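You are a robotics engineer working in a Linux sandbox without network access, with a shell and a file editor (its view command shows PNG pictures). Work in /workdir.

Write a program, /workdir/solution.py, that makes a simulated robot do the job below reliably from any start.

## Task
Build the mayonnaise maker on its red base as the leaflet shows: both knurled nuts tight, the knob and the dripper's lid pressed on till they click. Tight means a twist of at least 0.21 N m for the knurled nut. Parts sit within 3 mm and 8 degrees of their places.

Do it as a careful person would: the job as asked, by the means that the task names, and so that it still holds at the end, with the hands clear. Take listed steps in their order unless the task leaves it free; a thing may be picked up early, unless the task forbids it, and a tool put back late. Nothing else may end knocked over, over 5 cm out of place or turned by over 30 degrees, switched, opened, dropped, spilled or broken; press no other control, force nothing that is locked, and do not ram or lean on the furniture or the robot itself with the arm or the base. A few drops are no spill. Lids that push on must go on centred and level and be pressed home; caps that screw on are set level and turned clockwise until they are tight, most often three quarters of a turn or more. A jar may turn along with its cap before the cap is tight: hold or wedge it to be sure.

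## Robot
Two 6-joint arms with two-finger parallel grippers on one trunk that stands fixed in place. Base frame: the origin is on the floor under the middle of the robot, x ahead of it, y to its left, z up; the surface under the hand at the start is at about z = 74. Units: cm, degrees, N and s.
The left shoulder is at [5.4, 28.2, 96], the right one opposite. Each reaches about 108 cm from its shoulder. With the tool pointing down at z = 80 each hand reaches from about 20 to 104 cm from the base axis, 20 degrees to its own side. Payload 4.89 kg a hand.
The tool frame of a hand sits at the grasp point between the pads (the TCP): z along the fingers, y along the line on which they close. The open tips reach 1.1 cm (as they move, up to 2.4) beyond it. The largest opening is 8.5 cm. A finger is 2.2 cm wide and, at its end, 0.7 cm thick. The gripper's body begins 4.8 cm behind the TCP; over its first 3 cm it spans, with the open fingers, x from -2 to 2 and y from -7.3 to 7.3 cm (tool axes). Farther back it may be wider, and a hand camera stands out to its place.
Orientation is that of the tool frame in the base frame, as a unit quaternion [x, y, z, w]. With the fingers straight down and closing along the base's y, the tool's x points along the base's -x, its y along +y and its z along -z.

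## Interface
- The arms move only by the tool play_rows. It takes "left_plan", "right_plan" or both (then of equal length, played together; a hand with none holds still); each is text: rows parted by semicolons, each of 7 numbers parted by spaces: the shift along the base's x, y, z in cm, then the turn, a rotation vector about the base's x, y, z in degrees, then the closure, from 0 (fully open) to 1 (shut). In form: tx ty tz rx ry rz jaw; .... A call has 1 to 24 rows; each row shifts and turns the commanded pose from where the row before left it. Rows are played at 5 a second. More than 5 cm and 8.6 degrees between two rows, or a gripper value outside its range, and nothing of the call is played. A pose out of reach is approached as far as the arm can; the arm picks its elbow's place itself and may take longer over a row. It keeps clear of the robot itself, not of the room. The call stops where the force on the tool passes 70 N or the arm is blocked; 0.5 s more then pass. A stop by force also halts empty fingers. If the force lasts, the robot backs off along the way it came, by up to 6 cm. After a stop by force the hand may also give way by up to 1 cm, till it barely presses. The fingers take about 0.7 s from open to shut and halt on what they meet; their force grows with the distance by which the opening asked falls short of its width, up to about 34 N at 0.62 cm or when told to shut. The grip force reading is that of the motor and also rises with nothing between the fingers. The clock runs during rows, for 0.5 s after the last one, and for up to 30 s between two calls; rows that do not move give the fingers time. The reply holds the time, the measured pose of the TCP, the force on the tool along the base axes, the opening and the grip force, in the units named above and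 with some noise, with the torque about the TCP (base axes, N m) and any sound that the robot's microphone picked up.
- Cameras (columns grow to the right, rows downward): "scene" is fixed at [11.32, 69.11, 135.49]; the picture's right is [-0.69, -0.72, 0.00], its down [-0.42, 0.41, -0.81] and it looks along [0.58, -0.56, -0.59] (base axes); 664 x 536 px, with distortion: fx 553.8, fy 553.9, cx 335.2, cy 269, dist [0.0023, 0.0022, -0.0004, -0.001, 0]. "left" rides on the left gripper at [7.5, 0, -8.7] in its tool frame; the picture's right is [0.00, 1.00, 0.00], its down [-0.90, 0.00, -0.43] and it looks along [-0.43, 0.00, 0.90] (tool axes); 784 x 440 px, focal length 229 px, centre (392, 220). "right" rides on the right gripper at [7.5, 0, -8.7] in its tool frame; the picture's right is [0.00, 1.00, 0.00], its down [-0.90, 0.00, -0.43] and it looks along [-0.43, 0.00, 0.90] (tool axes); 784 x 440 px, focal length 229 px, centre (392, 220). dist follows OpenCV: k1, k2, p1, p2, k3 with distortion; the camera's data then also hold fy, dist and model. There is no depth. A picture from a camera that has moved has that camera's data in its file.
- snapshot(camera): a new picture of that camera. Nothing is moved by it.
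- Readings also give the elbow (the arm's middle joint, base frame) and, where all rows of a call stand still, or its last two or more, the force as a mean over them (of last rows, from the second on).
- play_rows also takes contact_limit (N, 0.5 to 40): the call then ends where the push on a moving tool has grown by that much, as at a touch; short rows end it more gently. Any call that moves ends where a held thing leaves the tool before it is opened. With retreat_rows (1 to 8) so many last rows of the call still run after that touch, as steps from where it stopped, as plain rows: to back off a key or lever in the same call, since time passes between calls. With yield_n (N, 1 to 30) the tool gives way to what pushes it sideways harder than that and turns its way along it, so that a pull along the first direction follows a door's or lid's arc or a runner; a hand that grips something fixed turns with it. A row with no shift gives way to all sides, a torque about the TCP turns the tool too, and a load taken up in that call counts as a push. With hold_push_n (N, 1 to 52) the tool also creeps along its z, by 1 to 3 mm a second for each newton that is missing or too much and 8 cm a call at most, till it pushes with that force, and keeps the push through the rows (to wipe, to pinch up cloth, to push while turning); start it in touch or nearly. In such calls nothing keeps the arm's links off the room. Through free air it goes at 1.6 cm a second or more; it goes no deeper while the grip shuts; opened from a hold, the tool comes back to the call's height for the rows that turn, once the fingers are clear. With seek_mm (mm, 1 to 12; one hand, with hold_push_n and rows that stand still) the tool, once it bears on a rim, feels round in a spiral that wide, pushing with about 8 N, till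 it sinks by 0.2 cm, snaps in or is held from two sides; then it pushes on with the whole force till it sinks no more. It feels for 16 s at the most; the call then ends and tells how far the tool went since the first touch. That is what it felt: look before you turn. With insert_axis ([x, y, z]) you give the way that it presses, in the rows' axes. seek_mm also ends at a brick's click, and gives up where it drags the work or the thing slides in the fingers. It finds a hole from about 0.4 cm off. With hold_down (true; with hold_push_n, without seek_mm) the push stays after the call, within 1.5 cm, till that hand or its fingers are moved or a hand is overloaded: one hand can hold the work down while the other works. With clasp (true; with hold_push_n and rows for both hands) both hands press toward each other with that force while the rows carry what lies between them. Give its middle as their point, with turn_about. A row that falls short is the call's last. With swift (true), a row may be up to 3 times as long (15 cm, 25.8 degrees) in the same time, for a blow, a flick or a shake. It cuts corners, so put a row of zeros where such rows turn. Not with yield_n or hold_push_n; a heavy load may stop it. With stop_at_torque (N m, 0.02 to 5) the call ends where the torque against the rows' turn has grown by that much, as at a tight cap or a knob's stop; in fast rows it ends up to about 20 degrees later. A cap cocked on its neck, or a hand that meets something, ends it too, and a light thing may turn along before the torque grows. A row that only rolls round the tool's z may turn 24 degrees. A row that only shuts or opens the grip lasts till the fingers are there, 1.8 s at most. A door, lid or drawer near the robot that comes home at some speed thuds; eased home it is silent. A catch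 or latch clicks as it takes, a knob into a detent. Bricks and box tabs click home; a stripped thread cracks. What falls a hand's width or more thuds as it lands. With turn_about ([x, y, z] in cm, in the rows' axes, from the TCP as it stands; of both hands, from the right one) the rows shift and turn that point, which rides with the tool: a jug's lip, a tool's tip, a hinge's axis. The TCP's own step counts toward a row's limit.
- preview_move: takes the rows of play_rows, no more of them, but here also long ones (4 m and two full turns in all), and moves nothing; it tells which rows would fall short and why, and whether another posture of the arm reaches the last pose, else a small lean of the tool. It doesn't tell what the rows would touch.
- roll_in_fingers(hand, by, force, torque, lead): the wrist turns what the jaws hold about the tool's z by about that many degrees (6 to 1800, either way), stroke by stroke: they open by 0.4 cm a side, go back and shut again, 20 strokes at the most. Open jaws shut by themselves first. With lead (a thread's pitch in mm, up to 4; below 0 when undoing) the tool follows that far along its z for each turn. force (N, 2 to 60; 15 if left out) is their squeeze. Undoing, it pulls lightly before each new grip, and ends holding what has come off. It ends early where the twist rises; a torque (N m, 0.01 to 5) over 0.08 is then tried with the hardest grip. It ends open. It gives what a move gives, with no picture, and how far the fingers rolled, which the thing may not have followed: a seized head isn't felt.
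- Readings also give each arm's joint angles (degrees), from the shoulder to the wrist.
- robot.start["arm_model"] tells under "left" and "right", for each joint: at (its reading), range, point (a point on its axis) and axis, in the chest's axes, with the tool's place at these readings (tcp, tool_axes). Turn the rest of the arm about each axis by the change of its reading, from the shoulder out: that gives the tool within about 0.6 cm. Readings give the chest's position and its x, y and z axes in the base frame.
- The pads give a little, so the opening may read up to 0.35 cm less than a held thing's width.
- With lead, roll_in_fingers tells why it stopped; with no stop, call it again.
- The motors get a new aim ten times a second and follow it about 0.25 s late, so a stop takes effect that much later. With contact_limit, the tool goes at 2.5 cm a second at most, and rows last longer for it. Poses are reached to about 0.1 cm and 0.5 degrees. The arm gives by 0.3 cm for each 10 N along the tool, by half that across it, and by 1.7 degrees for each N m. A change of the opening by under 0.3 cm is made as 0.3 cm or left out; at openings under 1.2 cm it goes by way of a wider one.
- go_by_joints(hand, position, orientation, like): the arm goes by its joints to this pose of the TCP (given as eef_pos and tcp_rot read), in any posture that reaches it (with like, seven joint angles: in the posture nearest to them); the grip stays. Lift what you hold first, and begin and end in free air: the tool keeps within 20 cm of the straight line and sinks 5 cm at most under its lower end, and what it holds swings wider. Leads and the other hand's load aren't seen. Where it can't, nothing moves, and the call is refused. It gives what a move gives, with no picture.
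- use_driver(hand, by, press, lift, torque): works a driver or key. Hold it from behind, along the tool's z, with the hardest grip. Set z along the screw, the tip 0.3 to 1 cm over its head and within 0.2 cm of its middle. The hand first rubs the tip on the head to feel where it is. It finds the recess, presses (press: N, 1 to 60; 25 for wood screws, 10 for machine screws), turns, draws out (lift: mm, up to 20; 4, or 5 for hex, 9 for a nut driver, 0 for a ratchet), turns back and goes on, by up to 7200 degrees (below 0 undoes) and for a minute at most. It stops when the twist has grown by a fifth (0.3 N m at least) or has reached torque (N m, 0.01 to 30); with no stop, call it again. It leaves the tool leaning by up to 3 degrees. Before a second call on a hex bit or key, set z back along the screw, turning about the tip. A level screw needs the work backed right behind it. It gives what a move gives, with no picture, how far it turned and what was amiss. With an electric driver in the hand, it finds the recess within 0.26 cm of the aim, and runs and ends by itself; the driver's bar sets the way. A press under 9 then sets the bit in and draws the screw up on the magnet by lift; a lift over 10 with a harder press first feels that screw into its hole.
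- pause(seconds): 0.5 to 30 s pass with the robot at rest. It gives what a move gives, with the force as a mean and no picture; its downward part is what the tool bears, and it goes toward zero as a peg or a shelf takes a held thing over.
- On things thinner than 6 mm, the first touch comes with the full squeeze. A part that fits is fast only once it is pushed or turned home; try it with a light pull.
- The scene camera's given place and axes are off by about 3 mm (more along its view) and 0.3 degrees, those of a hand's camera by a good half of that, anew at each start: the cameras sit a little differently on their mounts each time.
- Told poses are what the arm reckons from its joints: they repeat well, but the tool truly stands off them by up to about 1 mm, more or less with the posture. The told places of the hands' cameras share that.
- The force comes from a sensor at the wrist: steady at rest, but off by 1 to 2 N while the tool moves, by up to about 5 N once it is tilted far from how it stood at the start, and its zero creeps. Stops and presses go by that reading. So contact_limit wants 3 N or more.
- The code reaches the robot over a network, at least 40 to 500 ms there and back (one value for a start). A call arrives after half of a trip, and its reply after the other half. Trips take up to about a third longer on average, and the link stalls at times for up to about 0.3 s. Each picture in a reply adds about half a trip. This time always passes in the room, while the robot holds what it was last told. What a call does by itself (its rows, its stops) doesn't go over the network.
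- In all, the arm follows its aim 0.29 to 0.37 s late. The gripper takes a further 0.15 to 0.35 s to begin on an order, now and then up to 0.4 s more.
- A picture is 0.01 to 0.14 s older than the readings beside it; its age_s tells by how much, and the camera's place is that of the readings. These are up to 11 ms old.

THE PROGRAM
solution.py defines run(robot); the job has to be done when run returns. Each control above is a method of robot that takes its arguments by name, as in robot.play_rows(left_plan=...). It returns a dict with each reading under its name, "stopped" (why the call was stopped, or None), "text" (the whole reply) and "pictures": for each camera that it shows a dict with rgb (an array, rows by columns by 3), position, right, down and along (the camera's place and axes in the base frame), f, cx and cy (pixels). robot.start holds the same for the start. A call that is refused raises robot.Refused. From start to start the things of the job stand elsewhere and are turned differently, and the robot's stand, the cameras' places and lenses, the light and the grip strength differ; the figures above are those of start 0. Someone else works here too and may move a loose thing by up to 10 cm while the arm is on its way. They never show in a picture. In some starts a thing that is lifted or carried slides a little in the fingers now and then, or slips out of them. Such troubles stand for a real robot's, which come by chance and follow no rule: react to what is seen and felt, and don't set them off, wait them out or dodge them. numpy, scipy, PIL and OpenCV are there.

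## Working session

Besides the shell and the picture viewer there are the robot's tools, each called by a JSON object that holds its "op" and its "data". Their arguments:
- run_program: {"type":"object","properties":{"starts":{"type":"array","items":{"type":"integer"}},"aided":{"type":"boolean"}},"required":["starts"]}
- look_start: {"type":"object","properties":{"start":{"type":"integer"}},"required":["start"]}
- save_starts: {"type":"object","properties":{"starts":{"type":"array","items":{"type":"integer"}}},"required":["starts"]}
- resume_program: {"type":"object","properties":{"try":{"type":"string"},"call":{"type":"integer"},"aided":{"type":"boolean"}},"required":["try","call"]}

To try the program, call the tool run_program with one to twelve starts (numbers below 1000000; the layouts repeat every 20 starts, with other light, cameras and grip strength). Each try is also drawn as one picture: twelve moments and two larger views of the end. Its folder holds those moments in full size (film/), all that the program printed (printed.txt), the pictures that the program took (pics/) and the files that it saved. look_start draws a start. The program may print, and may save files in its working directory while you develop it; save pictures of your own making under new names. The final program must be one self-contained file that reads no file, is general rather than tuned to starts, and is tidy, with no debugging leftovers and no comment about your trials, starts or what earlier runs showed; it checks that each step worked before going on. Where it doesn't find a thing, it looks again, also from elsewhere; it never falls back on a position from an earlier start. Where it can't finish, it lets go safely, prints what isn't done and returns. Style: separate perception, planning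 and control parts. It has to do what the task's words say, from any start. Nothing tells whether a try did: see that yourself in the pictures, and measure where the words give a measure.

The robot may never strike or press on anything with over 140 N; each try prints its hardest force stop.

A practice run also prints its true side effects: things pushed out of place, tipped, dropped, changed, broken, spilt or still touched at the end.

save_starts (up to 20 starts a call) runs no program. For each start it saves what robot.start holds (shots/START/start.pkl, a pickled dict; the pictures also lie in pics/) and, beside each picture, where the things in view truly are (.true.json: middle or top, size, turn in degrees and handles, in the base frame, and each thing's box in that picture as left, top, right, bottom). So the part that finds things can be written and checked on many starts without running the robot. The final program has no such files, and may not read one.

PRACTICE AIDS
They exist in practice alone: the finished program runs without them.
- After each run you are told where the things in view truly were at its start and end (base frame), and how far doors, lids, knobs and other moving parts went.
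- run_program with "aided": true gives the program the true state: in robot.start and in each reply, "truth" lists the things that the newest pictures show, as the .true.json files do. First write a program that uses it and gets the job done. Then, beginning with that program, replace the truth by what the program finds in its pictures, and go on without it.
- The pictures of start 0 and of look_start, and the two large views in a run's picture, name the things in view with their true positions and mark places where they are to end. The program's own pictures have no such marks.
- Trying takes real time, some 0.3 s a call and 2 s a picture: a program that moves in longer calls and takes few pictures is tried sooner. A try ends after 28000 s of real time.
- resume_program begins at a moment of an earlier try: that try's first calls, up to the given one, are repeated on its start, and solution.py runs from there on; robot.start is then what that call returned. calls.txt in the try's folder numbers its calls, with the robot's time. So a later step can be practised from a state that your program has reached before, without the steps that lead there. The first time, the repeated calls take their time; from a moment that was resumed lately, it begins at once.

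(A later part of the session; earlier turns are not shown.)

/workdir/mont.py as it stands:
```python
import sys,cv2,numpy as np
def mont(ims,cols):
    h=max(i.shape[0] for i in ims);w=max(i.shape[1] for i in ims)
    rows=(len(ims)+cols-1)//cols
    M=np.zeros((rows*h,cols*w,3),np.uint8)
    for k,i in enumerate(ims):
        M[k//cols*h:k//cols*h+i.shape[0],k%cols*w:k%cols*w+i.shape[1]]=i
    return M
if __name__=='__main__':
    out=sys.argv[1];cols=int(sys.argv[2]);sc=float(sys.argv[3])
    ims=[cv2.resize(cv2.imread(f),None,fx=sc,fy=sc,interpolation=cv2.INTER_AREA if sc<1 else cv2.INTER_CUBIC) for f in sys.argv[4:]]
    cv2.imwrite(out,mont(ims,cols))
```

View /workdir/v/a.png

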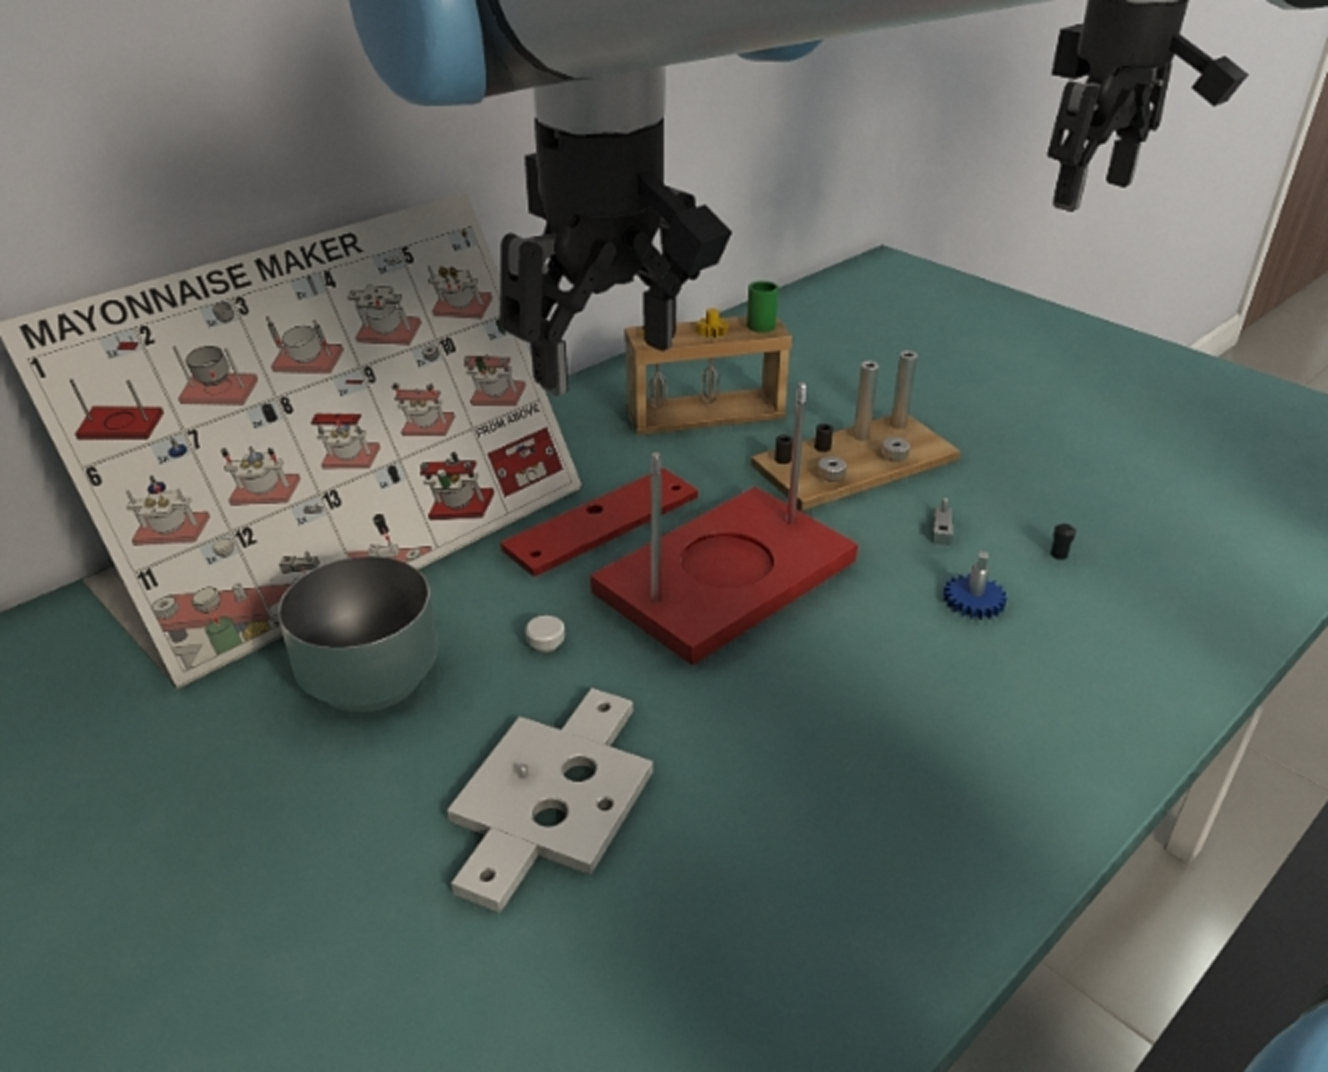

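```bash
cd /workdir; cat > g.py <<'E'
import json,numpy as np,cv2
def cam(f):
    d=json.load(open(f.replace('.png','.json')))
    for k in('position','right','down','along'): d[k]=np.array(d[k])
    return d
def ray(c,u,v):
    r=c['along']+c['right']*(u-c['cx'])/c['f']+c['down']*(v-c['cy'])/c['f']
    return r/np.linalg.norm(r)
def onz(c,u,v,z):
    r=ray(c,u,v);return c['position']+r*(z-c['position'][2])/r[2]
def proj(c,P):
    d=np.asarray(P,float)-c['position'];w=d@c['along']
    return np.stack([c['cx']+c['f']*(d@c['right'])/w,c['cy']+c['f']*(d@c['down'])/w],-1)
def tri(obs):
    A=np.zeros((3,3));b=np.zeros(3)
    for c,u,v in obs:
        r=ray(c,u,v);M=np.eye(3)-np.outer(r,r);A+=M;b+=M@c['position']
    return np.linalg.solve(A,b)
E
python3 -c "
from g import *
c=cam('shots/0/pics/000_scene.png')
a=onz(c,179/2,684/2,74.2);b=onz(c,580/2,486/2,74.2);print(a,b,np.linalg.norm(a-b))
e=(b-a)/np.linalg.norm(b-a)
for p,(u,v) in((a,(0,160)),(b,(235,98))):
    r=ray(c,u,v);t=((p-c['position'])@e)/(r@e);q=c['position']+t*r;print(q,np.linalg.norm(q-p))
"
```

```text
[85.01419829 52.80437747 74.2       ] [84.97111662 11.26695384 74.2       ] 41.5374459748286
[ 99.29981824  52.78956075 100.76859036] 30.16569492697626
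[ 99.18091507  11.25221576 100.14569189] 29.582047206174497
```

```bash
cd /workdir; cat > lib0.py <<'E'
import numpy as np, pickle, os
from scipy.spatial.transform import Rotation as Rot
DOWN=Rot.from_quat([0,1,0,0])
def ori(yaw=0,pitch=0,roll=0):
    return Rot.from_euler('z',yaw,degrees=True)*Rot.from_euler('y',-pitch,degrees=True)*Rot.from_euler('x',roll,degrees=True)*DOWN
class Arm:
    def __init__(s,bot,name): s.b=bot;s.n=name;s.jaw=0.0
    @property
    def p(s): return np.array(s.b.last[s.n+'_eef_pos'],float)
    @property
    def R(s): return Rot.from_quat(s.b.last[s.n+'_tcp_rot'])
    @property
    def f(s): return np.array(s.b.last[s.n+'_contact_force'],float)
    @property
    def tq(s): return np.array(s.b.last[s.n+'_wrist_torque'],float)
    @property
    def w(s): return s.b.last[s.n+'_width']
    def rows(s,rows,**k):
        for i in range(0,len(rows),24):
            t=';'.join(' '.join('%.4f'%x for x in r) for r in rows[i:i+24])
            r=s.b.call('play_rows',**{s.n+'_plan':t},**k)
            if r['stopped']: break
        return r
    def go(s,p=None,R=None,jaw=None,step=4.0,rstep=8.0,still=0,**k):
        if jaw is not None: s.jaw=jaw
        d=np.zeros(3) if p is None else np.array(p,float)-s.p
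        w=np.zeros(3) if R is None else (R*s.R.inv()).as_rotvec(degrees=True)
        n=int(max(1,np.ceil(np.linalg.norm(d)/step),np.ceil(np.linalg.norm(w)/rstep)))
        return s.rows([[*(d/n),*(w/n),s.jaw]]*n+[[0]*6+[s.jaw]]*still,**k)
    def by(s,d,**k): return s.go(s.p+np.array(d,float),**k)
    def grip(s,width,n=1):
        s.jaw=float(np.clip(1-width/8.5,0,1))
        return s.rows([[0]*6+[s.jaw]]*n)
    def snap(s): return s.b.call('snapshot',camera=s.n)['pictures'][s.n]
    def say(s,t=''):
        print(t,s.n,'p',np.round(s.p,2),'rv',np.round((s.R*DOWN.inv()).as_rotvec(degrees=True),2),'f',s.f,'tq',s.tq,'w',s.w,s.b.last[s.n+'_finger_force'],'stop',s.b.last['stopped'])
class Bot:
    def __init__(s,robot):
        s.r=robot;s.last=dict(robot.start);s.L=Arm(s,'left');s.R=Arm(s,'right')
    def call(s,name,**k):
        r=getattr(s.r,name)(**k)
        s.last.update(r)
        return r
E
cat lib0.py > solution.py; cat >> solution.py <<'E'
def run(robot):
    b=Bot(robot);L=b.L
    print(os.getcwd(),os.listdir('.'),[x for x in dir(robot) if not x.startswith('_')])
    R=ori(0,36)
    up=np.array([.474,0,.88]);nrm=np.array([-.88,0,.474])
    first=True
    for s,ys in((23,[47,39,31,23,16]),(15,[16,23,31,39,47]),(9,[47,39,31,23,16])):
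        for y in ys:
            c=np.array([85,y,74])+up*s+nrm*15.5
            p=c-R.apply([7.5,0,-8.7])
            r=L.go(p,R,still=1)
            if first: print(r.keys(),r['text'],r['pictures'].keys());first=False
            L.say()
            L.snap()
    print(b.last['text'])
E
```

```text
(no output)
```

{"op": "run_program", "data": {"starts": [0]}}

```text
start 0: the program ran to its end; ended at 26 s after 30 calls; force stops 0; side effects: none; picture: runs/003_start0/film.png
truly, at the start (base frame, cm): mixer base middle [64.6, 10.6, 82.3], turned -91.0 degrees; mixing bowl middle [75.2, 40.8, 78.1], turned -82.0 degrees; gear deck middle [55.6, 37.9, 75.0], turned -68.0 degrees; geared beater middle [89.8, -4.8, 80.8], turned -121.0 degrees; geared beater middle [86.7, -9.9, 80.8], turned -121.0 degrees; drive gear middle [47.2, -2.9, 76.5], turned -61.0 degrees; top bridge middle [78.8, 13.0, 74.5], turned -93.0 degrees; crank arm middle [55.5, -9.9, 75.2], turned -56.0 degrees; oil dripper middle [83.9, -14.6, 85.3], turned -121.0 degrees; tall pillar middle [70.6, -16.5, 79.4], turned -105.0 degrees; short spacer middle [73.2, -6.9, 76.4], turned -105.0 degrees; tall pillar middle [69.2, -21.3, 79.4], turned -105.0 degrees; short spacer middle [71.9, -11.7, 76.4], turned -105.0 degrees; crank knob middle [45.6, -14.4, 75.6], turned -66.0 degrees; dripper lid middle [68.9, 27.9, 74.9], turned -78.0 degrees; knurled nut middle [67.7, -8.0, 76.0], turned -105.0 degrees
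truly, at the end (base frame, cm): mixer base middle [64.6, 10.6, 82.3], turned -91.0 degrees; mixing bowl middle [75.2, 40.8, 78.1], turned -82.0 degrees; gear deck middle [55.6, 37.9, 75.0], turned -68.0 degrees; geared beater middle [89.8, -4.8, 80.8], turned -121.0 degrees; geared beater middle [86.7, -9.9, 80.8], turned -121.0 degrees; drive gear middle [47.2, -2.9, 76.5], turned -61.0 degrees; top bridge middle [78.8, 13.0, 74.5], turned -93.0 degrees; crank arm middle [55.5, -9.9, 75.2], turned -56.0 degrees; oil dripper middle [83.9, -14.6, 85.3], turned -121.0 degrees; tall pillar middle [70.6, -16.5, 79.4], turned -105.0 degrees; short spacer middle [73.2, -6.9, 76.4], turned -105.0 degrees; tall pillar middle [69.2, -21.3, 79.4], turned -105.0 degrees; short spacer middle [71.9, -11.7, 76.4], turned -105.0 degrees; crank knob middle [45.6, -14.4, 75.6], turned -66.0 degrees; dripper lid middle [68.9, 27.9, 74.9], turned -78.0 degrees; knurled nut middle [67.7, -8.0, 76.0], turned -105.0 degrees
t_tcp_rot: [0.001, 0.951, 0.001, 0.31]
left_contact_force: [-1.9, -0.8, -0.3]
left_wrist_torque: [0.07, -0.23, 0.07]
left_width: 8.52
left_finger_force: 0.1
left_joint angles: [-14.4, 40.9, 0.0, 72.3, 148.4, 81.6, -11.9]
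left_elbow: [33.09, 48.3, 128.11]
right_eef_pos: [54.88, -24.33, 104.24]
right_tcp_rot: [0.0, 1.0, 0.0, 0.0]
right_contact_force: [-0.5, 0.0, 0.5]
right_wrist_torque: [-0.01, -0.07, 0.0]
right_width: 8.52
right_finger_force: 0.1
right_joint angles: [4.9, 3.1, 0.0, 101.7, 104.8, 90.0, 4.9]
right_elbow: [8.18, -41.1, 138.4]
left joints allow a turn about the tool's z of: [160.0, -180.0]
chest position: [-0.01, -0.02, 95.99]
chest axes: [[1.0, 0.0, 0.0001], [0.0, 1.0, 0.0001], [-0.0001, -0.0001, 1.0]] dict_keys([])
 left p [93.33 47.01 98.93] rv [  0.12 -36.11  -0.12] f [-1.9 -0.8 -0.3] tq [ 0.07 -0.23  0.07] w 8.52 0.1 stop None
 left p [93.46 38.97 98.98] rv [ -0.12 -35.75   0.  ] f [-1.8 -0.8 -0.7] tq [ 0.08 -0.24  0.07] w 8.52 0.0 stop None
 left p [93.51 30.98 98.99] rv [  0.12 -36.22  -0.12] f [-2.4  0.2 -0.7] tq [-0.03 -0.29 -0.01] w 8.52 0.1 stop None
 left p [93.42 23.12 98.94] rv [  0.12 -36.11   0.23] f [-2.3 -0.6  0.2] tq [ 0.06 -0.21  0.06] w 8.52 0.2 stop None
 left p [93.39 16.   98.86] rv [ -0.23 -36.11  -0.23] f [-2.1 -0.7 -0.4] tq [ 0.07 -0.25  0.07] w 8.52 0.1 stop None
 left p [89.76 15.9  92.  ] rv [  0.35 -35.75   0.23] f [-2.   0.3 -0.2] tq [-0.03 -0.22 -0.01] w 8.52 0.0 stop None
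 left p [89.59 23.03 91.93] rv [ -0.12 -36.11  -0.12] f [-1.9 -1.1 -1.7] tq [ 0.13 -0.34  0.1 ] w 8.52 0.0 stop None
 left p [89.68 30.98 91.89] rv [ -0.12 -36.11  -0.12] f [-1.7 -0.2 -0.5] tq [ 0.   -0.23  0.03] w 8.52 0.2 stop None
 left p [89.64 38.98 91.95] rv [ -0.35 -35.75   0.47] f [-2.4 -0.9  0.1] tq [ 0.11 -0.26  0.07] w 8.52 0.0 stop None
 left p [89.68 47.02 91.86] rv [ -0.12 -36.11  -0.23] f [-2.6 -1.   0.2] tq [ 0.13 -0.28  0.09] w 8.52 0.0 stop None
 left p [86.79 46.97 86.67] rv [  0.35 -36.     0.  ] f [-1.6 -0.8 -1.1] tq [ 0.09 -0.25  0.07] w 8.52 0.1 stop None
 left p [86.79 38.97 86.66] rv [  0.35 -36.     0.  ] f [-2.1  0.1  0.1] tq [-0.03 -0.21  0.  ] w 8.52 0.1 stop None
 left p [86.83 31.01 86.6 ] rv [ -0.35 -36.     0.35] f [-2.1  0.2  0. ] tq [-0.03 -0.2  -0.01] w 8.52 0.0 stop None
 left p [86.81 23.03 86.62] rv [  0.   -36.    -0.23] f [-1.9  0.3 -0.3] tq [-0.04 -0.21 -0.02] w 8.52 0.0 stop None
 left p [86.76 15.98 86.64] rv [  0.   -36.    -0.23] f [-2.5  0.3 -0.6] tq [-0.04 -0.3  -0.01] w 8.52 0.0 stop None
taken
```

```bash
cd /workdir; ls -R runs/003_start0 | head -70; head -c 1500 runs/003_start0/printed.txt; head -5 runs/003_start0/calls.txt; cat runs/003_start0/pics/*left.json | head -c 1000
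```

```text
runs/003_start0:
calls.txt
film
film.png
pics
printed.txt
solution.py

runs/003_start0/film:
00_0s.png
01_0s.png
02_6s.png
03_6s.png
04_12s.png
05_12s.png
06_19s.png
07_19s.png
08_25s.png
09_25s.png
10_26s.png
11_26s.png

runs/003_start0/pics:
000_left.json
000_left.png
000_right.json
000_right.png
000_scene.json
000_scene.png
002_left.json
002_left.png
004_left.json
004_left.png
007_left.json
007_left.png
009_left.json
009_left.png
011_left.json
011_left.png
014_left.json
014_left.png
016_left.json
016_left.png
018_left.json
018_left.png
020_left.json
020_left.png
023_left.json
023_left.png
025_left.json
025_left.png
027_left.json
027_left.png
029_left.json
029_left.png
032_left.json
032_left.png
034_left.json
034_left.png
/workdir/runs/003_start0 ['.link', 'solution.py', 'printed.txt', 'pics'] ['Refused', 'start']
dict_keys(['stopped', 'text', 't', 'left_eef_pos', 'left_tcp_rot', 'left_contact_force', 'left_wrist_torque', 'left_width', 'left_finger_force', 'left_joint angles', 'left_elbow', 'right_eef_pos', 'right_tcp_rot', 'right_contact_force', 'right_wrist_torque', 'right_width', 'right_finger_force', 'right_joint angles', 'right_elbow', "left joints allow a turn about the tool's z of", 'chest position', 'chest axes', 'pictures']) t: 3.0
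left_eef_pos: [93.33, 47.01, 98.93]
left_tcp_rot: [0.001, 0.951, 0.001, 0.31]
left_contact_force: [-1.9, -0.8, -0.3]
left_wrist_torque: [0.07, -0.23, 0.07]
left_width: 8.52
left_finger_force: 0.1
left_joint angles: [-14.4, 40.9, 0.0, 72.3, 148.4, 81.6, -11.9]
left_elbow: [33.09, 48.3, 128.11]
right_eef_pos: [54.88, -24.33, 104.24]
right_tcp_rot: [0.0, 1.0, 0.0, 0.0]
right_contact_force: [-0.5, 0.0, 0.5]
right_wrist_torque: [-0.01, -0.07, 0.0]
right_width: 8.52
right_finger_force: 0.1
right_joint angles: [4.9, 3.1, 0.0, 101.7, 104.8, 90.0, 4.9]
right_elbow: [8.18, -41.1, 138.4]
left joints allow a turn about the tool's z of: [160.0, -180.0]
chest position: [-0.01, -0.02, 95.99]
chest axes: [[1.0, 0.0, 0.0001], [0.0, 1.0, 0.0001], [-0.0001, -0.0001, 1.0]] dict_keys([])
 left p [93.33 47.01 98.93] rv [  0.12 -36.11  -0.12] f [-1.9 -0.8 -0.3] tq [ 0.07 -0.23  0.07] w 8.52 0.1 stop None
 left p [93.46 38.97 98.98] rv [ -0.12 -35.75   0.  ] f [-1.8 -0.8 -0.7] tq 1 3.0 s play_rows
2 3.0 s snapshot
3 4.6 s play_rows
4 4.7 s snapshot
5 6.1 s play_rows
{"position": [54.28, 26.27, 111.41], "right": [-0.0006, 1.0, 0.0014], "down": [0.9025, -0.0, 0.4308], "along": [0.4308, 0.0015, -0.9025], "f": 228.7, "cx": 392.0, "cy": 220.0, "age_s": 0.115}{"position": [82.23, 47.0, 101.39], "right": [0.0001, 1.0, 0.0034], "down": [0.4754, -0.003, 0.8798], "along": [0.8798, 0.0015, -0.4754], "f": 228.7, "cx": 392.0, "cy": 220.0, "age_s": 0.122}{"position": [82.36, 38.98, 101.51], "right": [0.0006, 1.0, -0.003], "down": [0.4806, 0.0024, 0.8769], "along": [0.8769, -0.002, -0.4806], "f": 228.7, "cx": 392.0, "cy": 220.0, "age_s": 0.112}{"position": [82.39, 30.95, 101.42], "right": [0.0003, 1.0, 0.003], "down": [0.475, -0.0028, 0.8801], "along": [0.8801, 0.0011, -0.4749], "f": 228.7, "cx": 392.0, "cy":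 220.0, "age_s": 0.11}{"position": [82.31, 23.04, 101.38], "right": [-0.0064, 1.0, 0.0008], "down": [0.4754, 0.0023, 0.8798], "along": [0.8798, 0.006, -0.4754], "f": 228.7, "cx": 392.0, "cy": 220.0, "age_s": 0.122}{"position": [82.29, 16.03, 101.35], "right"
```

```bash
cd /workdir; cat > leaf.py <<'E'
from g import *
import glob
fs=sorted(glob.glob('runs/003_start0/pics/0*_left.png'))[1:]
up=np.array([.474,0,.88])
from mont import mont
ims=[]
for f in fs:
    im=cv2.imread(f)[::-1,::-1]
    c=im[95:345,267:517]
    c=cv2.resize(c,None,fx=3,fy=3,interpolation=cv2.INTER_CUBIC)
    c=np.clip(c*1.5,0,255).astype(np.uint8)
    ims.append(c)
ims=ims[:5]+ims[5:10][::-1]+ims[10:]
for k in range(0,15,4):
    cv2.imwrite(f'v/leaf{k//4}.png',mont(ims[k:k+4],2))
E
python3 leaf.py
```

```text
(no output)
```

View /workdir/v/leaf0.png

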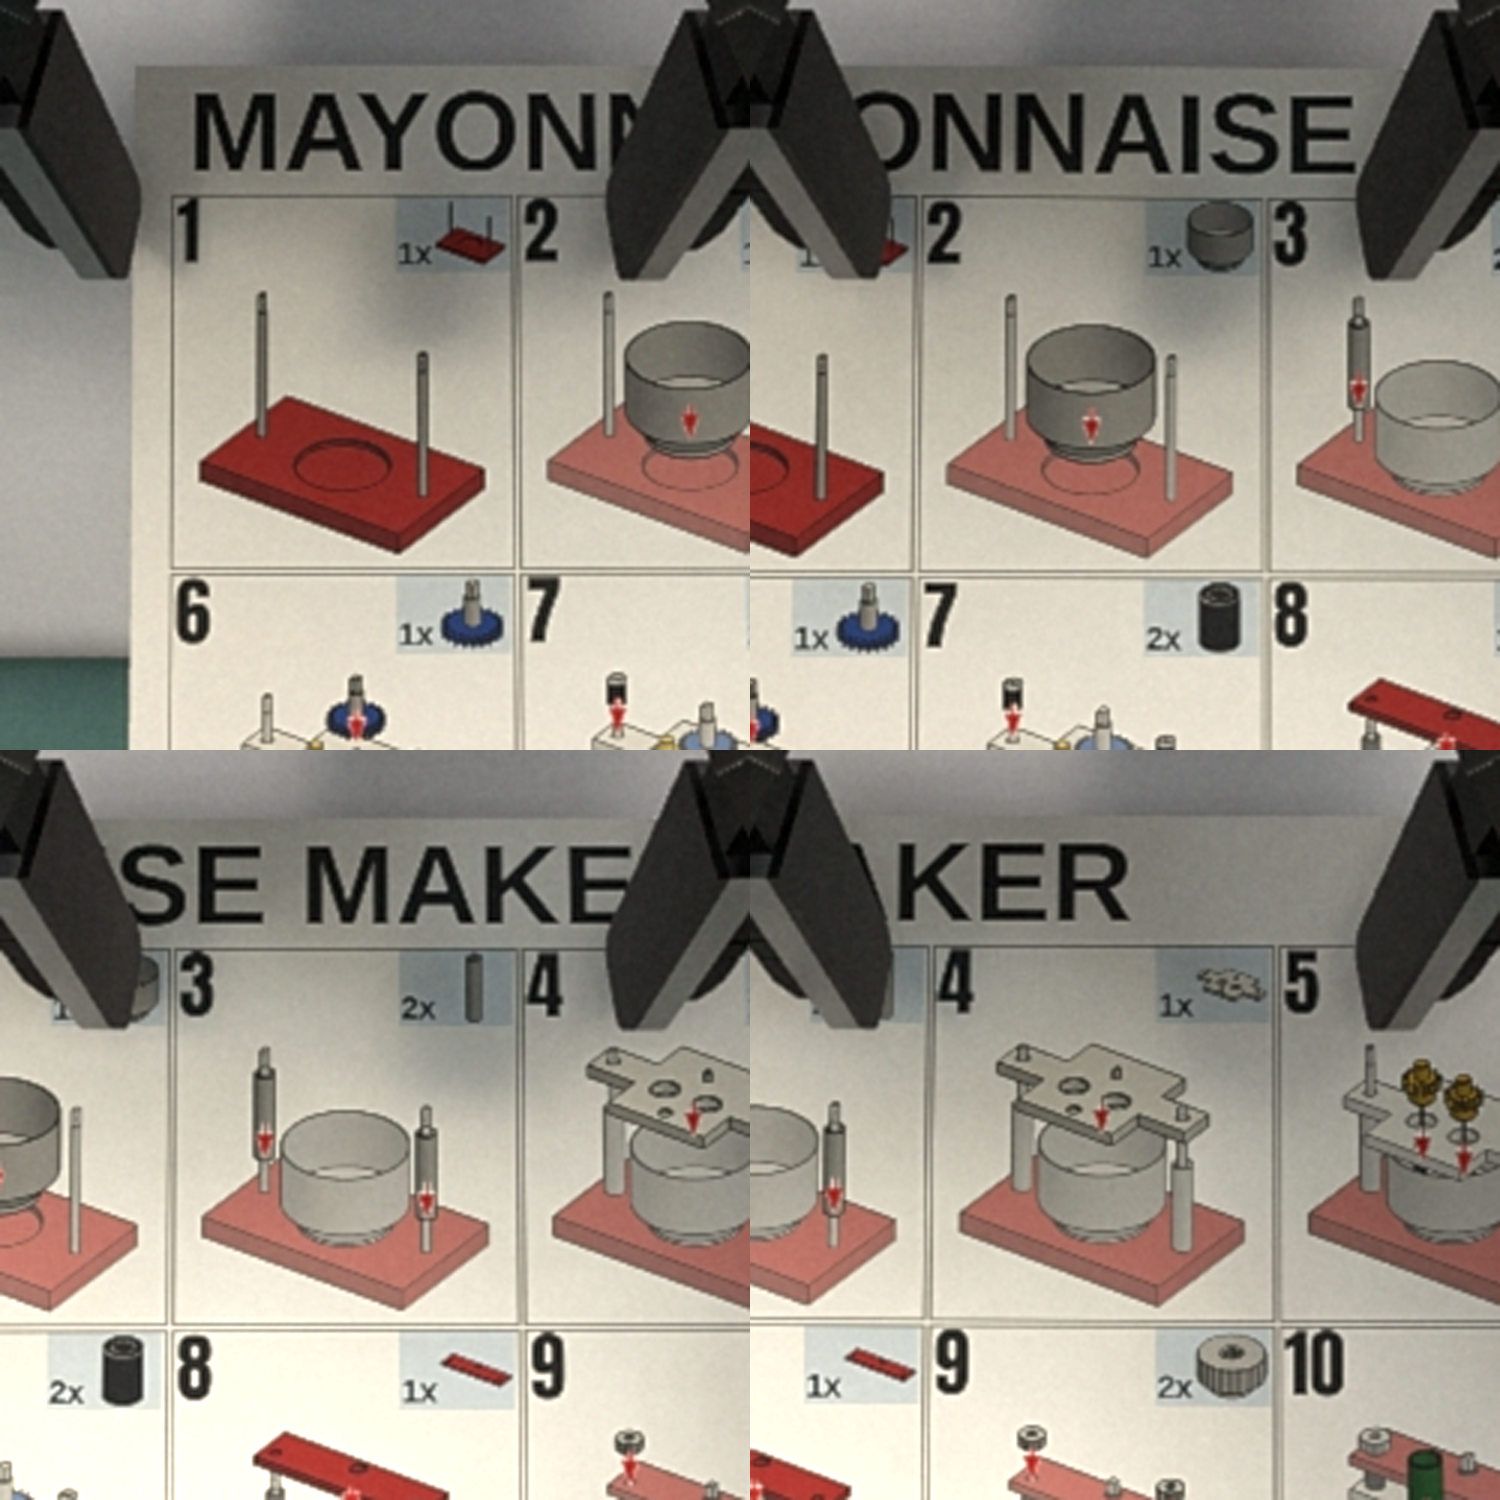

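View /workdir/v/leaf1.png

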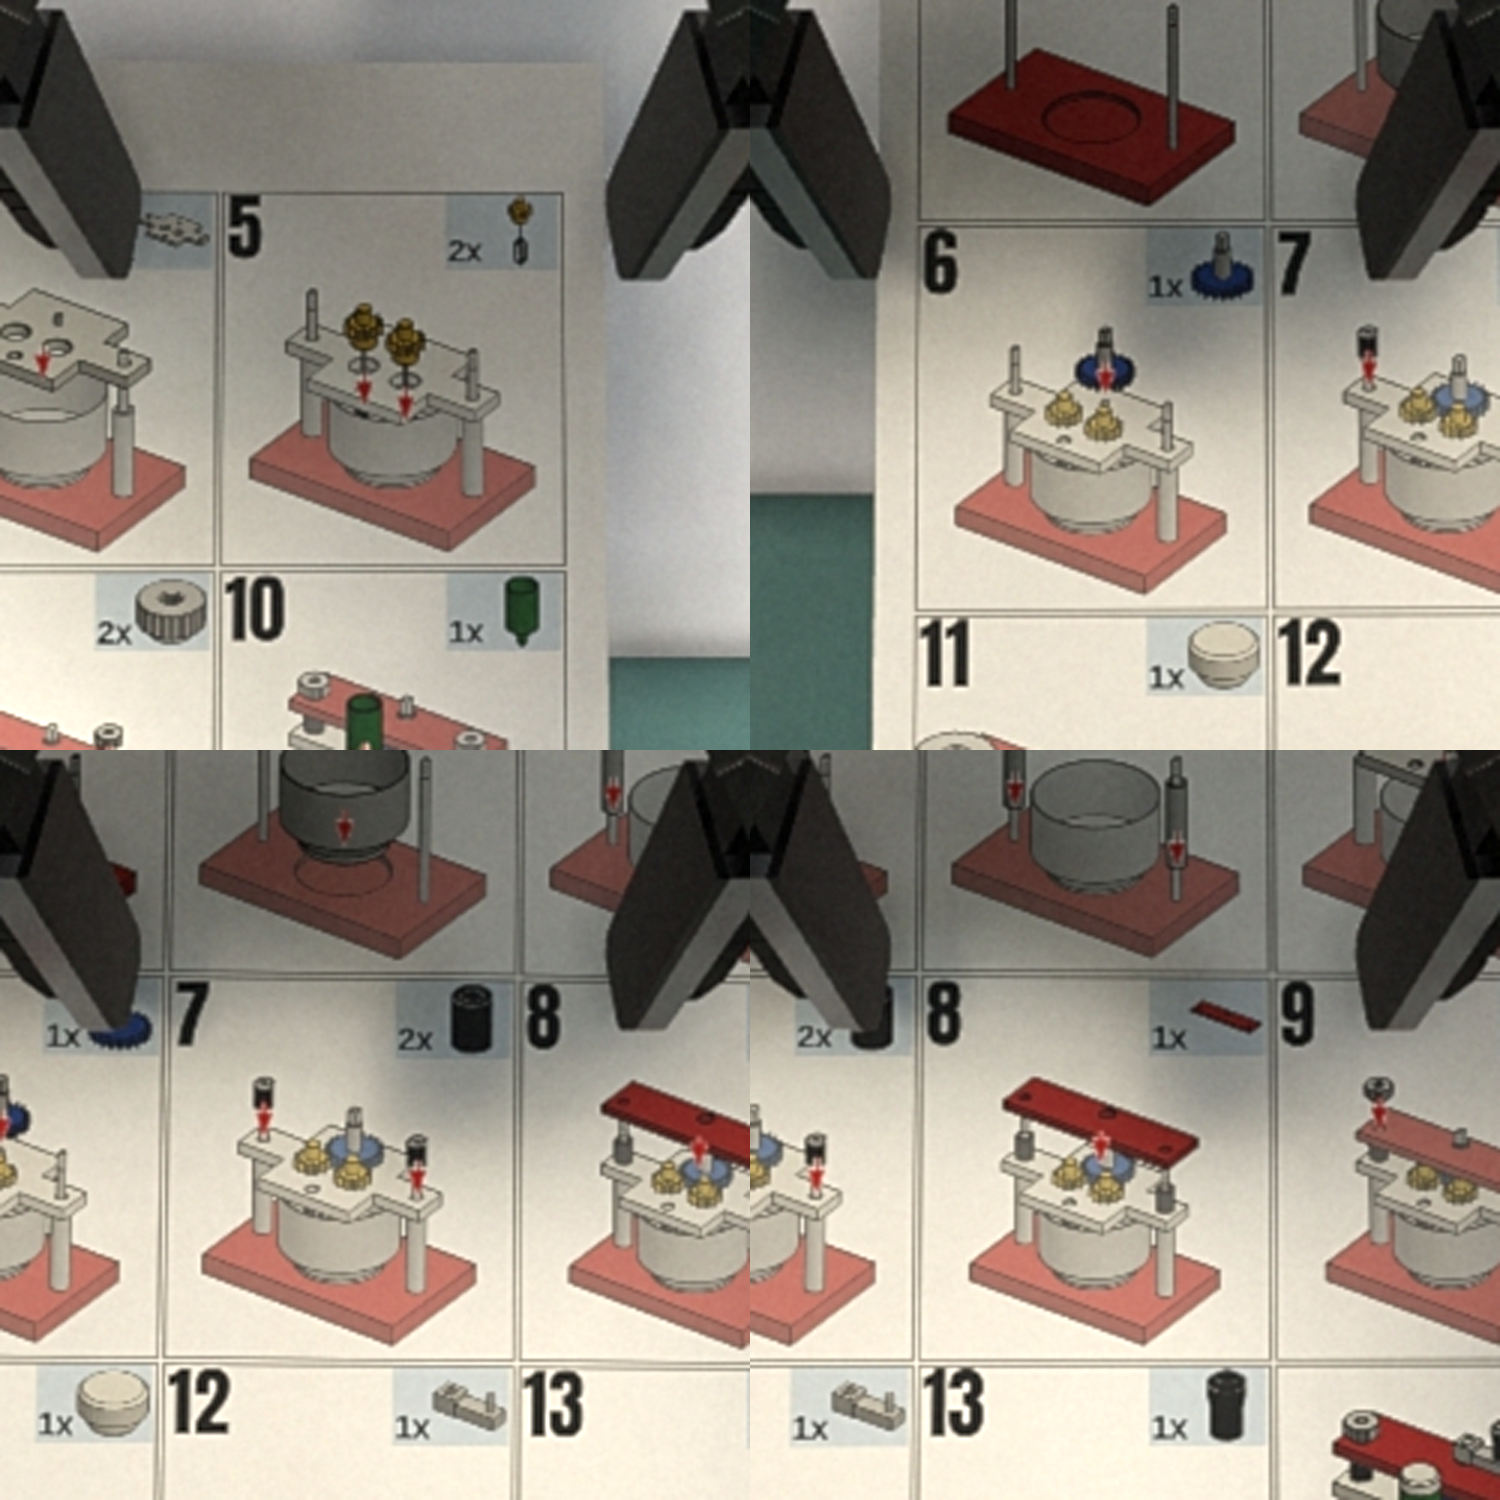

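View /workdir/v/leaf3.png

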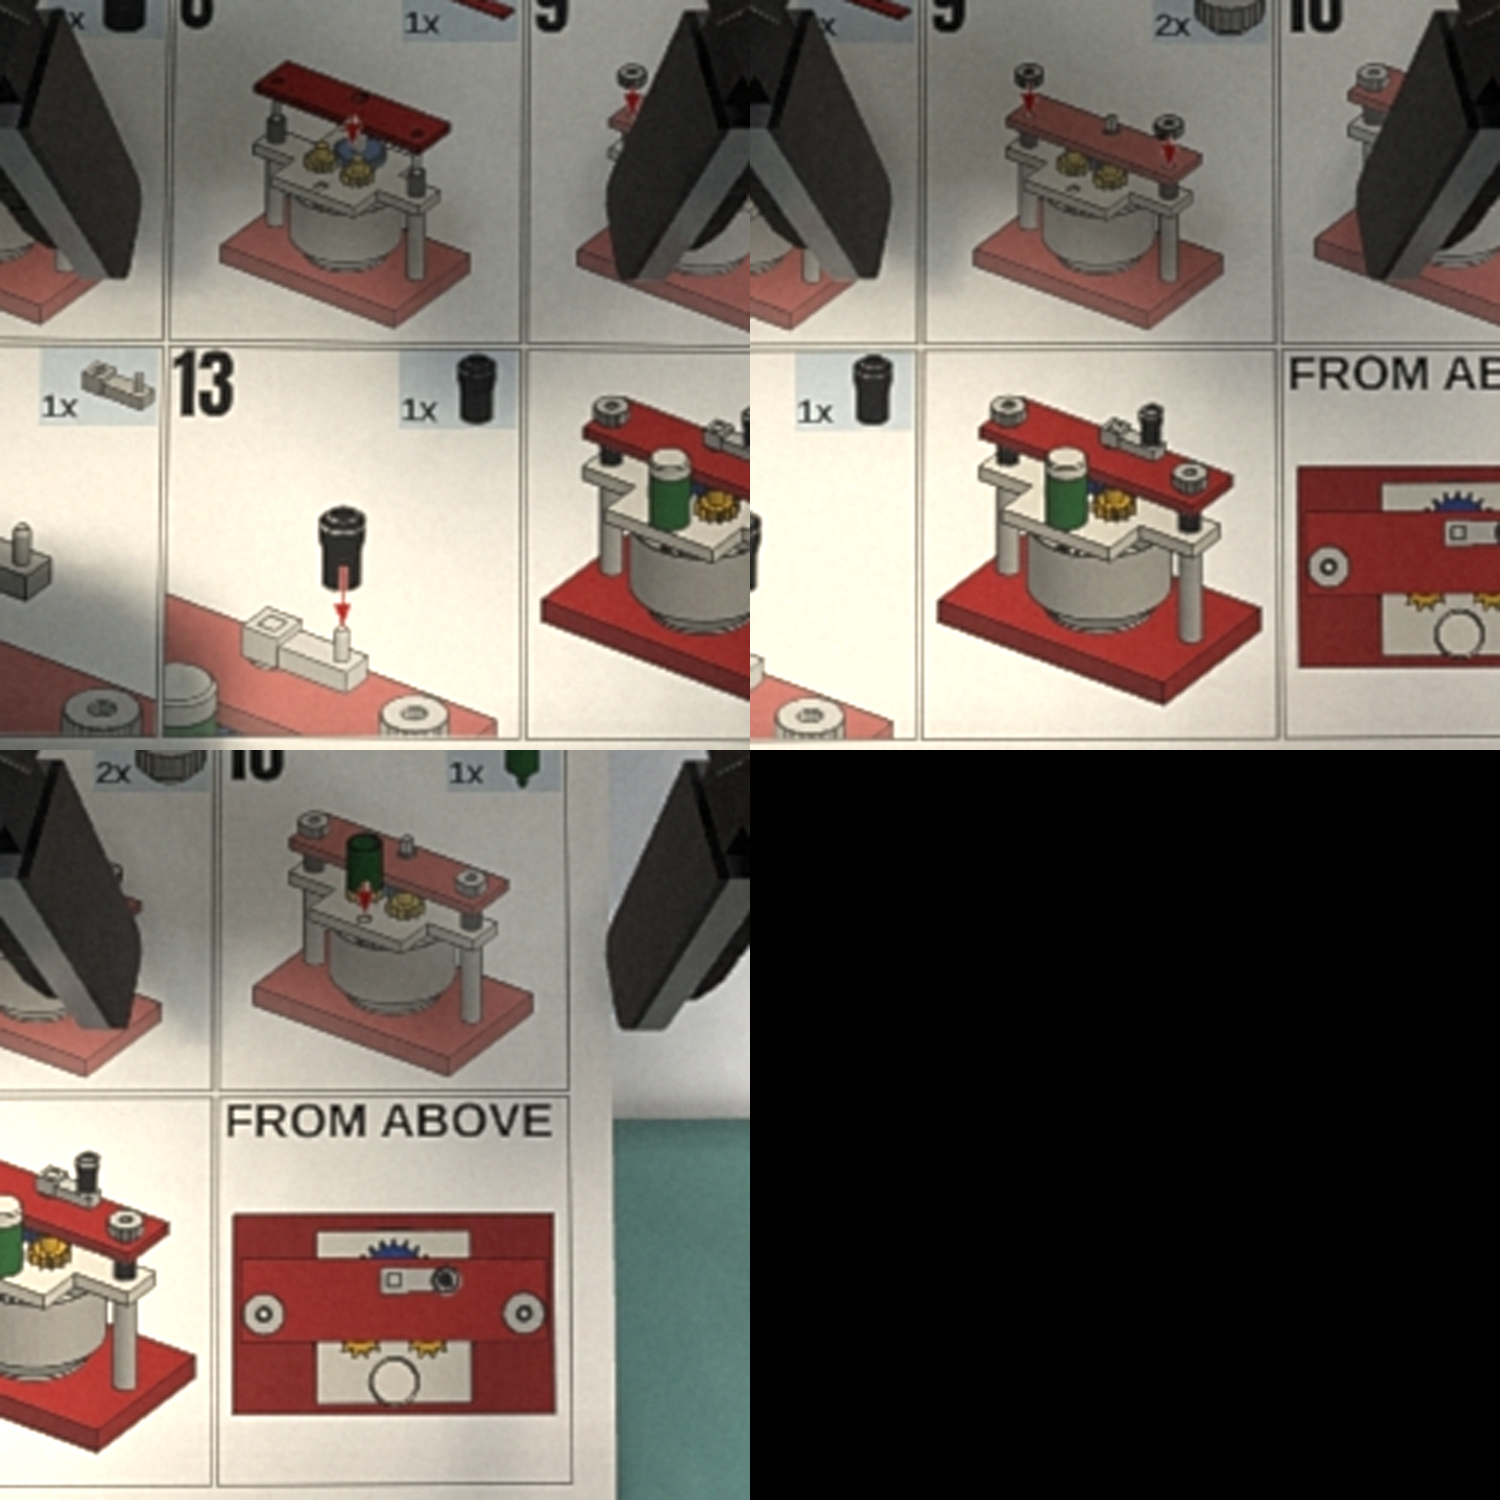

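```bash
cd /workdir; python3 -c "
import cv2
a=cv2.imread('v/leaf2.png');cv2.imwrite('v/a.png',a[750:])"
cat lib0.py > solution.py; cat >> solution.py <<'E'
def look(A,target,dist,yaw=0,pitch=0):
    R=ori(yaw,pitch)
    c=np.array(target,float)-R.apply([-.431,0,.902])*dist
    A.go(c-R.apply([7.5,0,-8.7]),R,still=2);A.say();A.snap()
def run(robot):
    b=Bot(robot);L=b.L;R=b.R
    def over(A,p,yaw=0,pitch=0):
        A.go(p,ori(yaw,pitch),still=2);A.say();A.snap()
    over(L,[58,37.9,90]);over(L,[58,37.9,81]);over(L,[55.6,37.9,79],22);over(L,[55.6,37.9,79],-68)
    over(L,[58,37.9,90]);over(L,[68.9,27.9,90]);over(L,[68.9,27.9,80],90)
    over(L,[68.9,27.9,92]);over(L,[75.2,40.8,92]);over(L,[75.2,40.8,86]);over(L,[66,40.8,90],0,30);over(L,[64,40.8,82],0,40)
    over(L,[64,40.8,98]);over(L,[66,10.6,98]);over(L,[64.6,19.1,93]);over(L,[64.6,10.6,93]);over(L,[64.6,10.6,96]);over(L,[80,13,96]);over(L,[80,13,84],0,0)
    over(L,[80,13,100]);over(L,[60,40,100])
    over(R,[50,-8,95]);over(R,[47.2,-2.9,82]);over(R,[47.2,-2.9,82],0,30);over(R,[55.5,-9.9,85]);over(R,[55.5,-9.9,79]);over(R,[45.6,-14.4,80]);over(R,[45.6,-14.4,92])
    over(R,[69,-13,92]);over(R,[67.7,-8,92]);over(R,[67.7,-8,80]);over(R,[67.7,-8,92]);over(R,[70.6,-16.5,86]);over(R,[70.6,-16.5,95]);over(R,[86.7,-9.9,95]);over(R,[89.8,-4.8,89],-31);over(R,[86.7,-9.9,93],-31);over(R,[83,-7,92],-31,30)
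E
```

```text
(no output)
```

View /workdir/v/a.png

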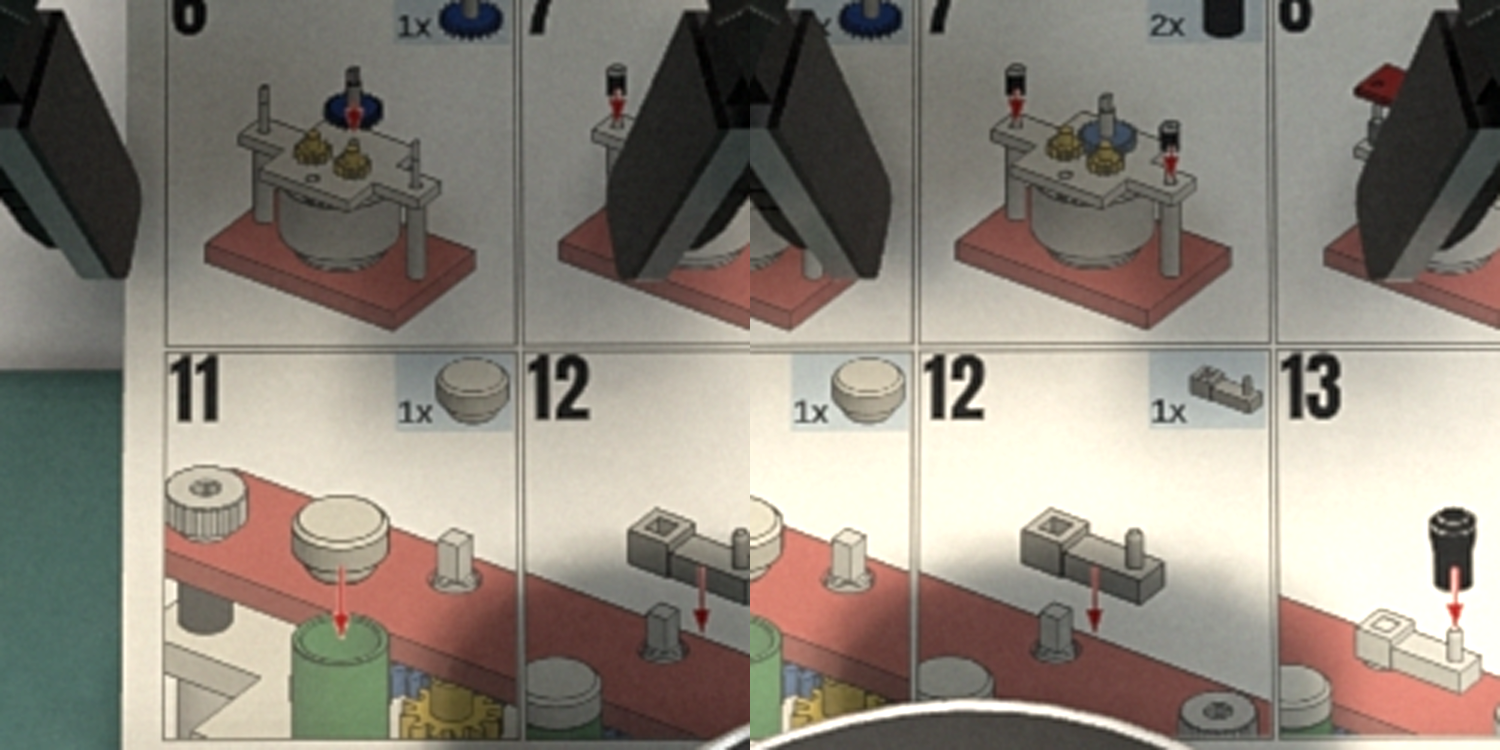

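{"op": "run_program", "data": {"starts": [0]}}

```text
start 0: the program ran to its end; ended at 83 s after 76 calls; force stops 0; side effects: none; picture: runs/004_start0/film.png
truly, at the start (base frame, cm): mixer base middle [64.6, 10.6, 82.3], turned -91.0 degrees; mixing bowl middle [75.2, 40.8, 78.1], turned -82.0 degrees; gear deck middle [55.6, 37.9, 75.0], turned -68.0 degrees; geared beater middle [89.8, -4.8, 80.8], turned -121.0 degrees; geared beater middle [86.7, -9.9, 80.8], turned -121.0 degrees; drive gear middle [47.2, -2.9, 76.5], turned -61.0 degrees; top bridge middle [78.8, 13.0, 74.5], turned -93.0 degrees; crank arm middle [55.5, -9.9, 75.2], turned -56.0 degrees; oil dripper middle [83.9, -14.6, 85.3], turned -121.0 degrees; tall pillar middle [70.6, -16.5, 79.4], turned -105.0 degrees; short spacer middle [73.2, -6.9, 76.4], turned -105.0 degrees; tall pillar middle [69.2, -21.3, 79.4], turned -105.0 degrees; short spacer middle [71.9, -11.7, 76.4], turned -105.0 degrees; crank knob middle [45.6, -14.4, 75.6], turned -66.0 degrees; dripper lid middle [68.9, 27.9, 74.9], turned -78.0 degrees; knurled nut middle [67.7, -8.0, 76.0], turned -105.0 degrees
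truly, at the end (base frame, cm): mixer base middle [64.6, 10.6, 82.3], turned -91.0 degrees; mixing bowl middle [75.2, 40.8, 78.1], turned -82.0 degrees; gear deck middle [55.6, 37.9, 75.0], turned -68.0 degrees; geared beater middle [89.8, -4.8, 80.8], turned -121.0 degrees; geared beater middle [86.7, -9.9, 80.8], turned -121.0 degrees; drive gear middle [47.2, -2.9, 76.5], turned -61.0 degrees; top bridge middle [78.8, 13.0, 74.5], turned -93.0 degrees; crank arm middle [55.5, -9.9, 75.2], turned -56.0 degrees; oil dripper middle [83.9, -14.6, 85.3], turned -121.0 degrees; tall pillar middle [70.6, -16.5, 79.4], turned -105.0 degrees; short spacer middle [73.2, -6.9, 76.4], turned -105.0 degrees; tall pillar middle [69.2, -21.3, 79.4], turned -105.0 degrees; short spacer middle [71.9, -11.7, 76.4], turned -105.0 degrees; crank knob middle [45.6, -14.4, 75.6], turned -66.0 degrees; dripper lid middle [68.9, 27.9, 74.9], turned -78.0 degrees; knurled nut middle [67.7, -8.0, 76.0], turned -105.0 degrees
52 0.0 stop None
 left p [64.64 10.61 95.98] rv [ 0.   -0.46  0.  ] f [ 0.7 -0.1  0.7] tq [ 0.02  0.1  -0.01] w 8.52 0.1 stop None
 left p [80.   12.98 95.98] rv [ 0.    0.23 -0.11] f [ 0.1 -0.9  0.3] tq [0.11 0.02 0.  ] w 8.52 0.1 stop None
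 left p [80.02 12.99 84.07] rv [ 0.    0.11 -0.11] f [-0.3  0.1  1.5] tq [-0.02 -0.04  0.02] w 8.52 0.0 stop None
 left p [79.96 13.   99.96] rv [ 0.   -0.11  0.34] f [ 0.3 -0.1  0.4] tq [ 0.01  0.06 -0.01] w 8.52 0.0 stop None
 left p [59.99 40.02 99.96] rv [ 0.11  0.11 -0.11] f [ 0.6 -0.2  1.1] tq [0.04 0.08 0.  ] w 8.52 0.0 stop None
 right p [49.95 -8.04 94.98] rv [0. 0. 0.] f [0.1 0.3 0.3] tq [-0.04  0.02  0.  ] w 8.52 0.0 stop None
 right p [47.17 -2.97 82.03] rv [0. 0. 0.] f [-0.1  0.   0.7] tq [ 0.   -0.01  0.01] w 8.52 0.1 stop None
 right p [47.22 -2.87 81.93] rv [  0.23 -30.27   0.  ] f [1.4 0.2 0.4] tq [-0.04  0.2  -0.02] w 8.52 0.2 stop None
 right p [55.49 -9.92 85.05] rv [-0.34  0.23  0.  ] f [0.  0.2 0.2] tq [-0.02  0.02  0.01] w 8.52 0.0 stop None
 right p [55.57 -9.85 78.96] rv [ 0.   -0.23  0.  ] f [-0.1  0.4  0.7] tq [-0.06 -0.02  0.01] w 8.52 0.1 stop None
 right p [ 45.61 -14.44  80.08] rv [0.11 0.46 0.  ] f [-0.5  0.9 -0.4] tq [-0.11 -0.06  0.  ] w 8.52 0.1 stop None
 right p [ 45.57 -14.43  91.99] rv [ 0.11 -0.23  0.  ] f [-0.5  0.2 -0.5] tq [-0.02 -0.05 -0.01] w 8.52 0.2 stop None
 right p [ 68.99 -12.94  91.95] rv [0.   0.11 0.  ] f [-0.4  0.1 -0.4] tq [-0.02 -0.06 -0.01] w 8.52 0.2 stop None
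 right p [67.68 -7.99 92.01] rv [0.   0.11 0.  ] f [0.6 0.  0.3] tq [0.02 0.08 0.  ] w 8.52 0.1 stop None
 right p [67.73 -7.99 79.97] rv [-0.11 -0.34  0.  ] f [0.  0.6 0.8] tq [-0.08  0.    0.01] w 8.52 0.0 stop None
 right p [67.67 -7.97 92.04] rv [0.   0.23 0.  ] f [-0.2  1.  -0.1] tq [-0.13 -0.02 -0.01] w 8.52 0.1 stop None
 right p [ 70.59 -16.54  86.  ] rv [0.   0.23 0.  ] f [0.2 0.2 0.4] tq [-0.03  0.03  0.  ] w 8.52 0.0 stop None
 right p [ 70.63 -16.5   95.  ] rv [ 0.   -0.11  0.  ] f [-0.9  1.  -0.3] tq [-0.14 -0.13  0.  ] w 8.52 0.0 stop None
 right p [86.67 -9.91 94.95] rv [0. 0. 0.] f [-0.2  0.1  0.3] tq [-0.02 -0.04  0.  ] w 8.52 0.0 stop None
 right p [89.25 -5.48 89.79] rv [  0.46  -0.46 -27.18] f [-0.4  0.5  0.5] tq [-0.07 -0.06  0.  ] w 8.52 0.1 stop None
 right p [86.72 -9.94 93.01] rv [ -0.12  -0.12 -30.85] f [-0.7  0.7 -0.3] tq [-0.08 -0.09  0.  ] w 8.52 0.1 stop None
 right p [82.98 -6.98 91.98] rv [ -8.32 -28.96 -30.13] f [ 2.  -0.2 -0.7] tq [ 0.01  0.21 -0.05] w 8.52 0.1 stop None
```

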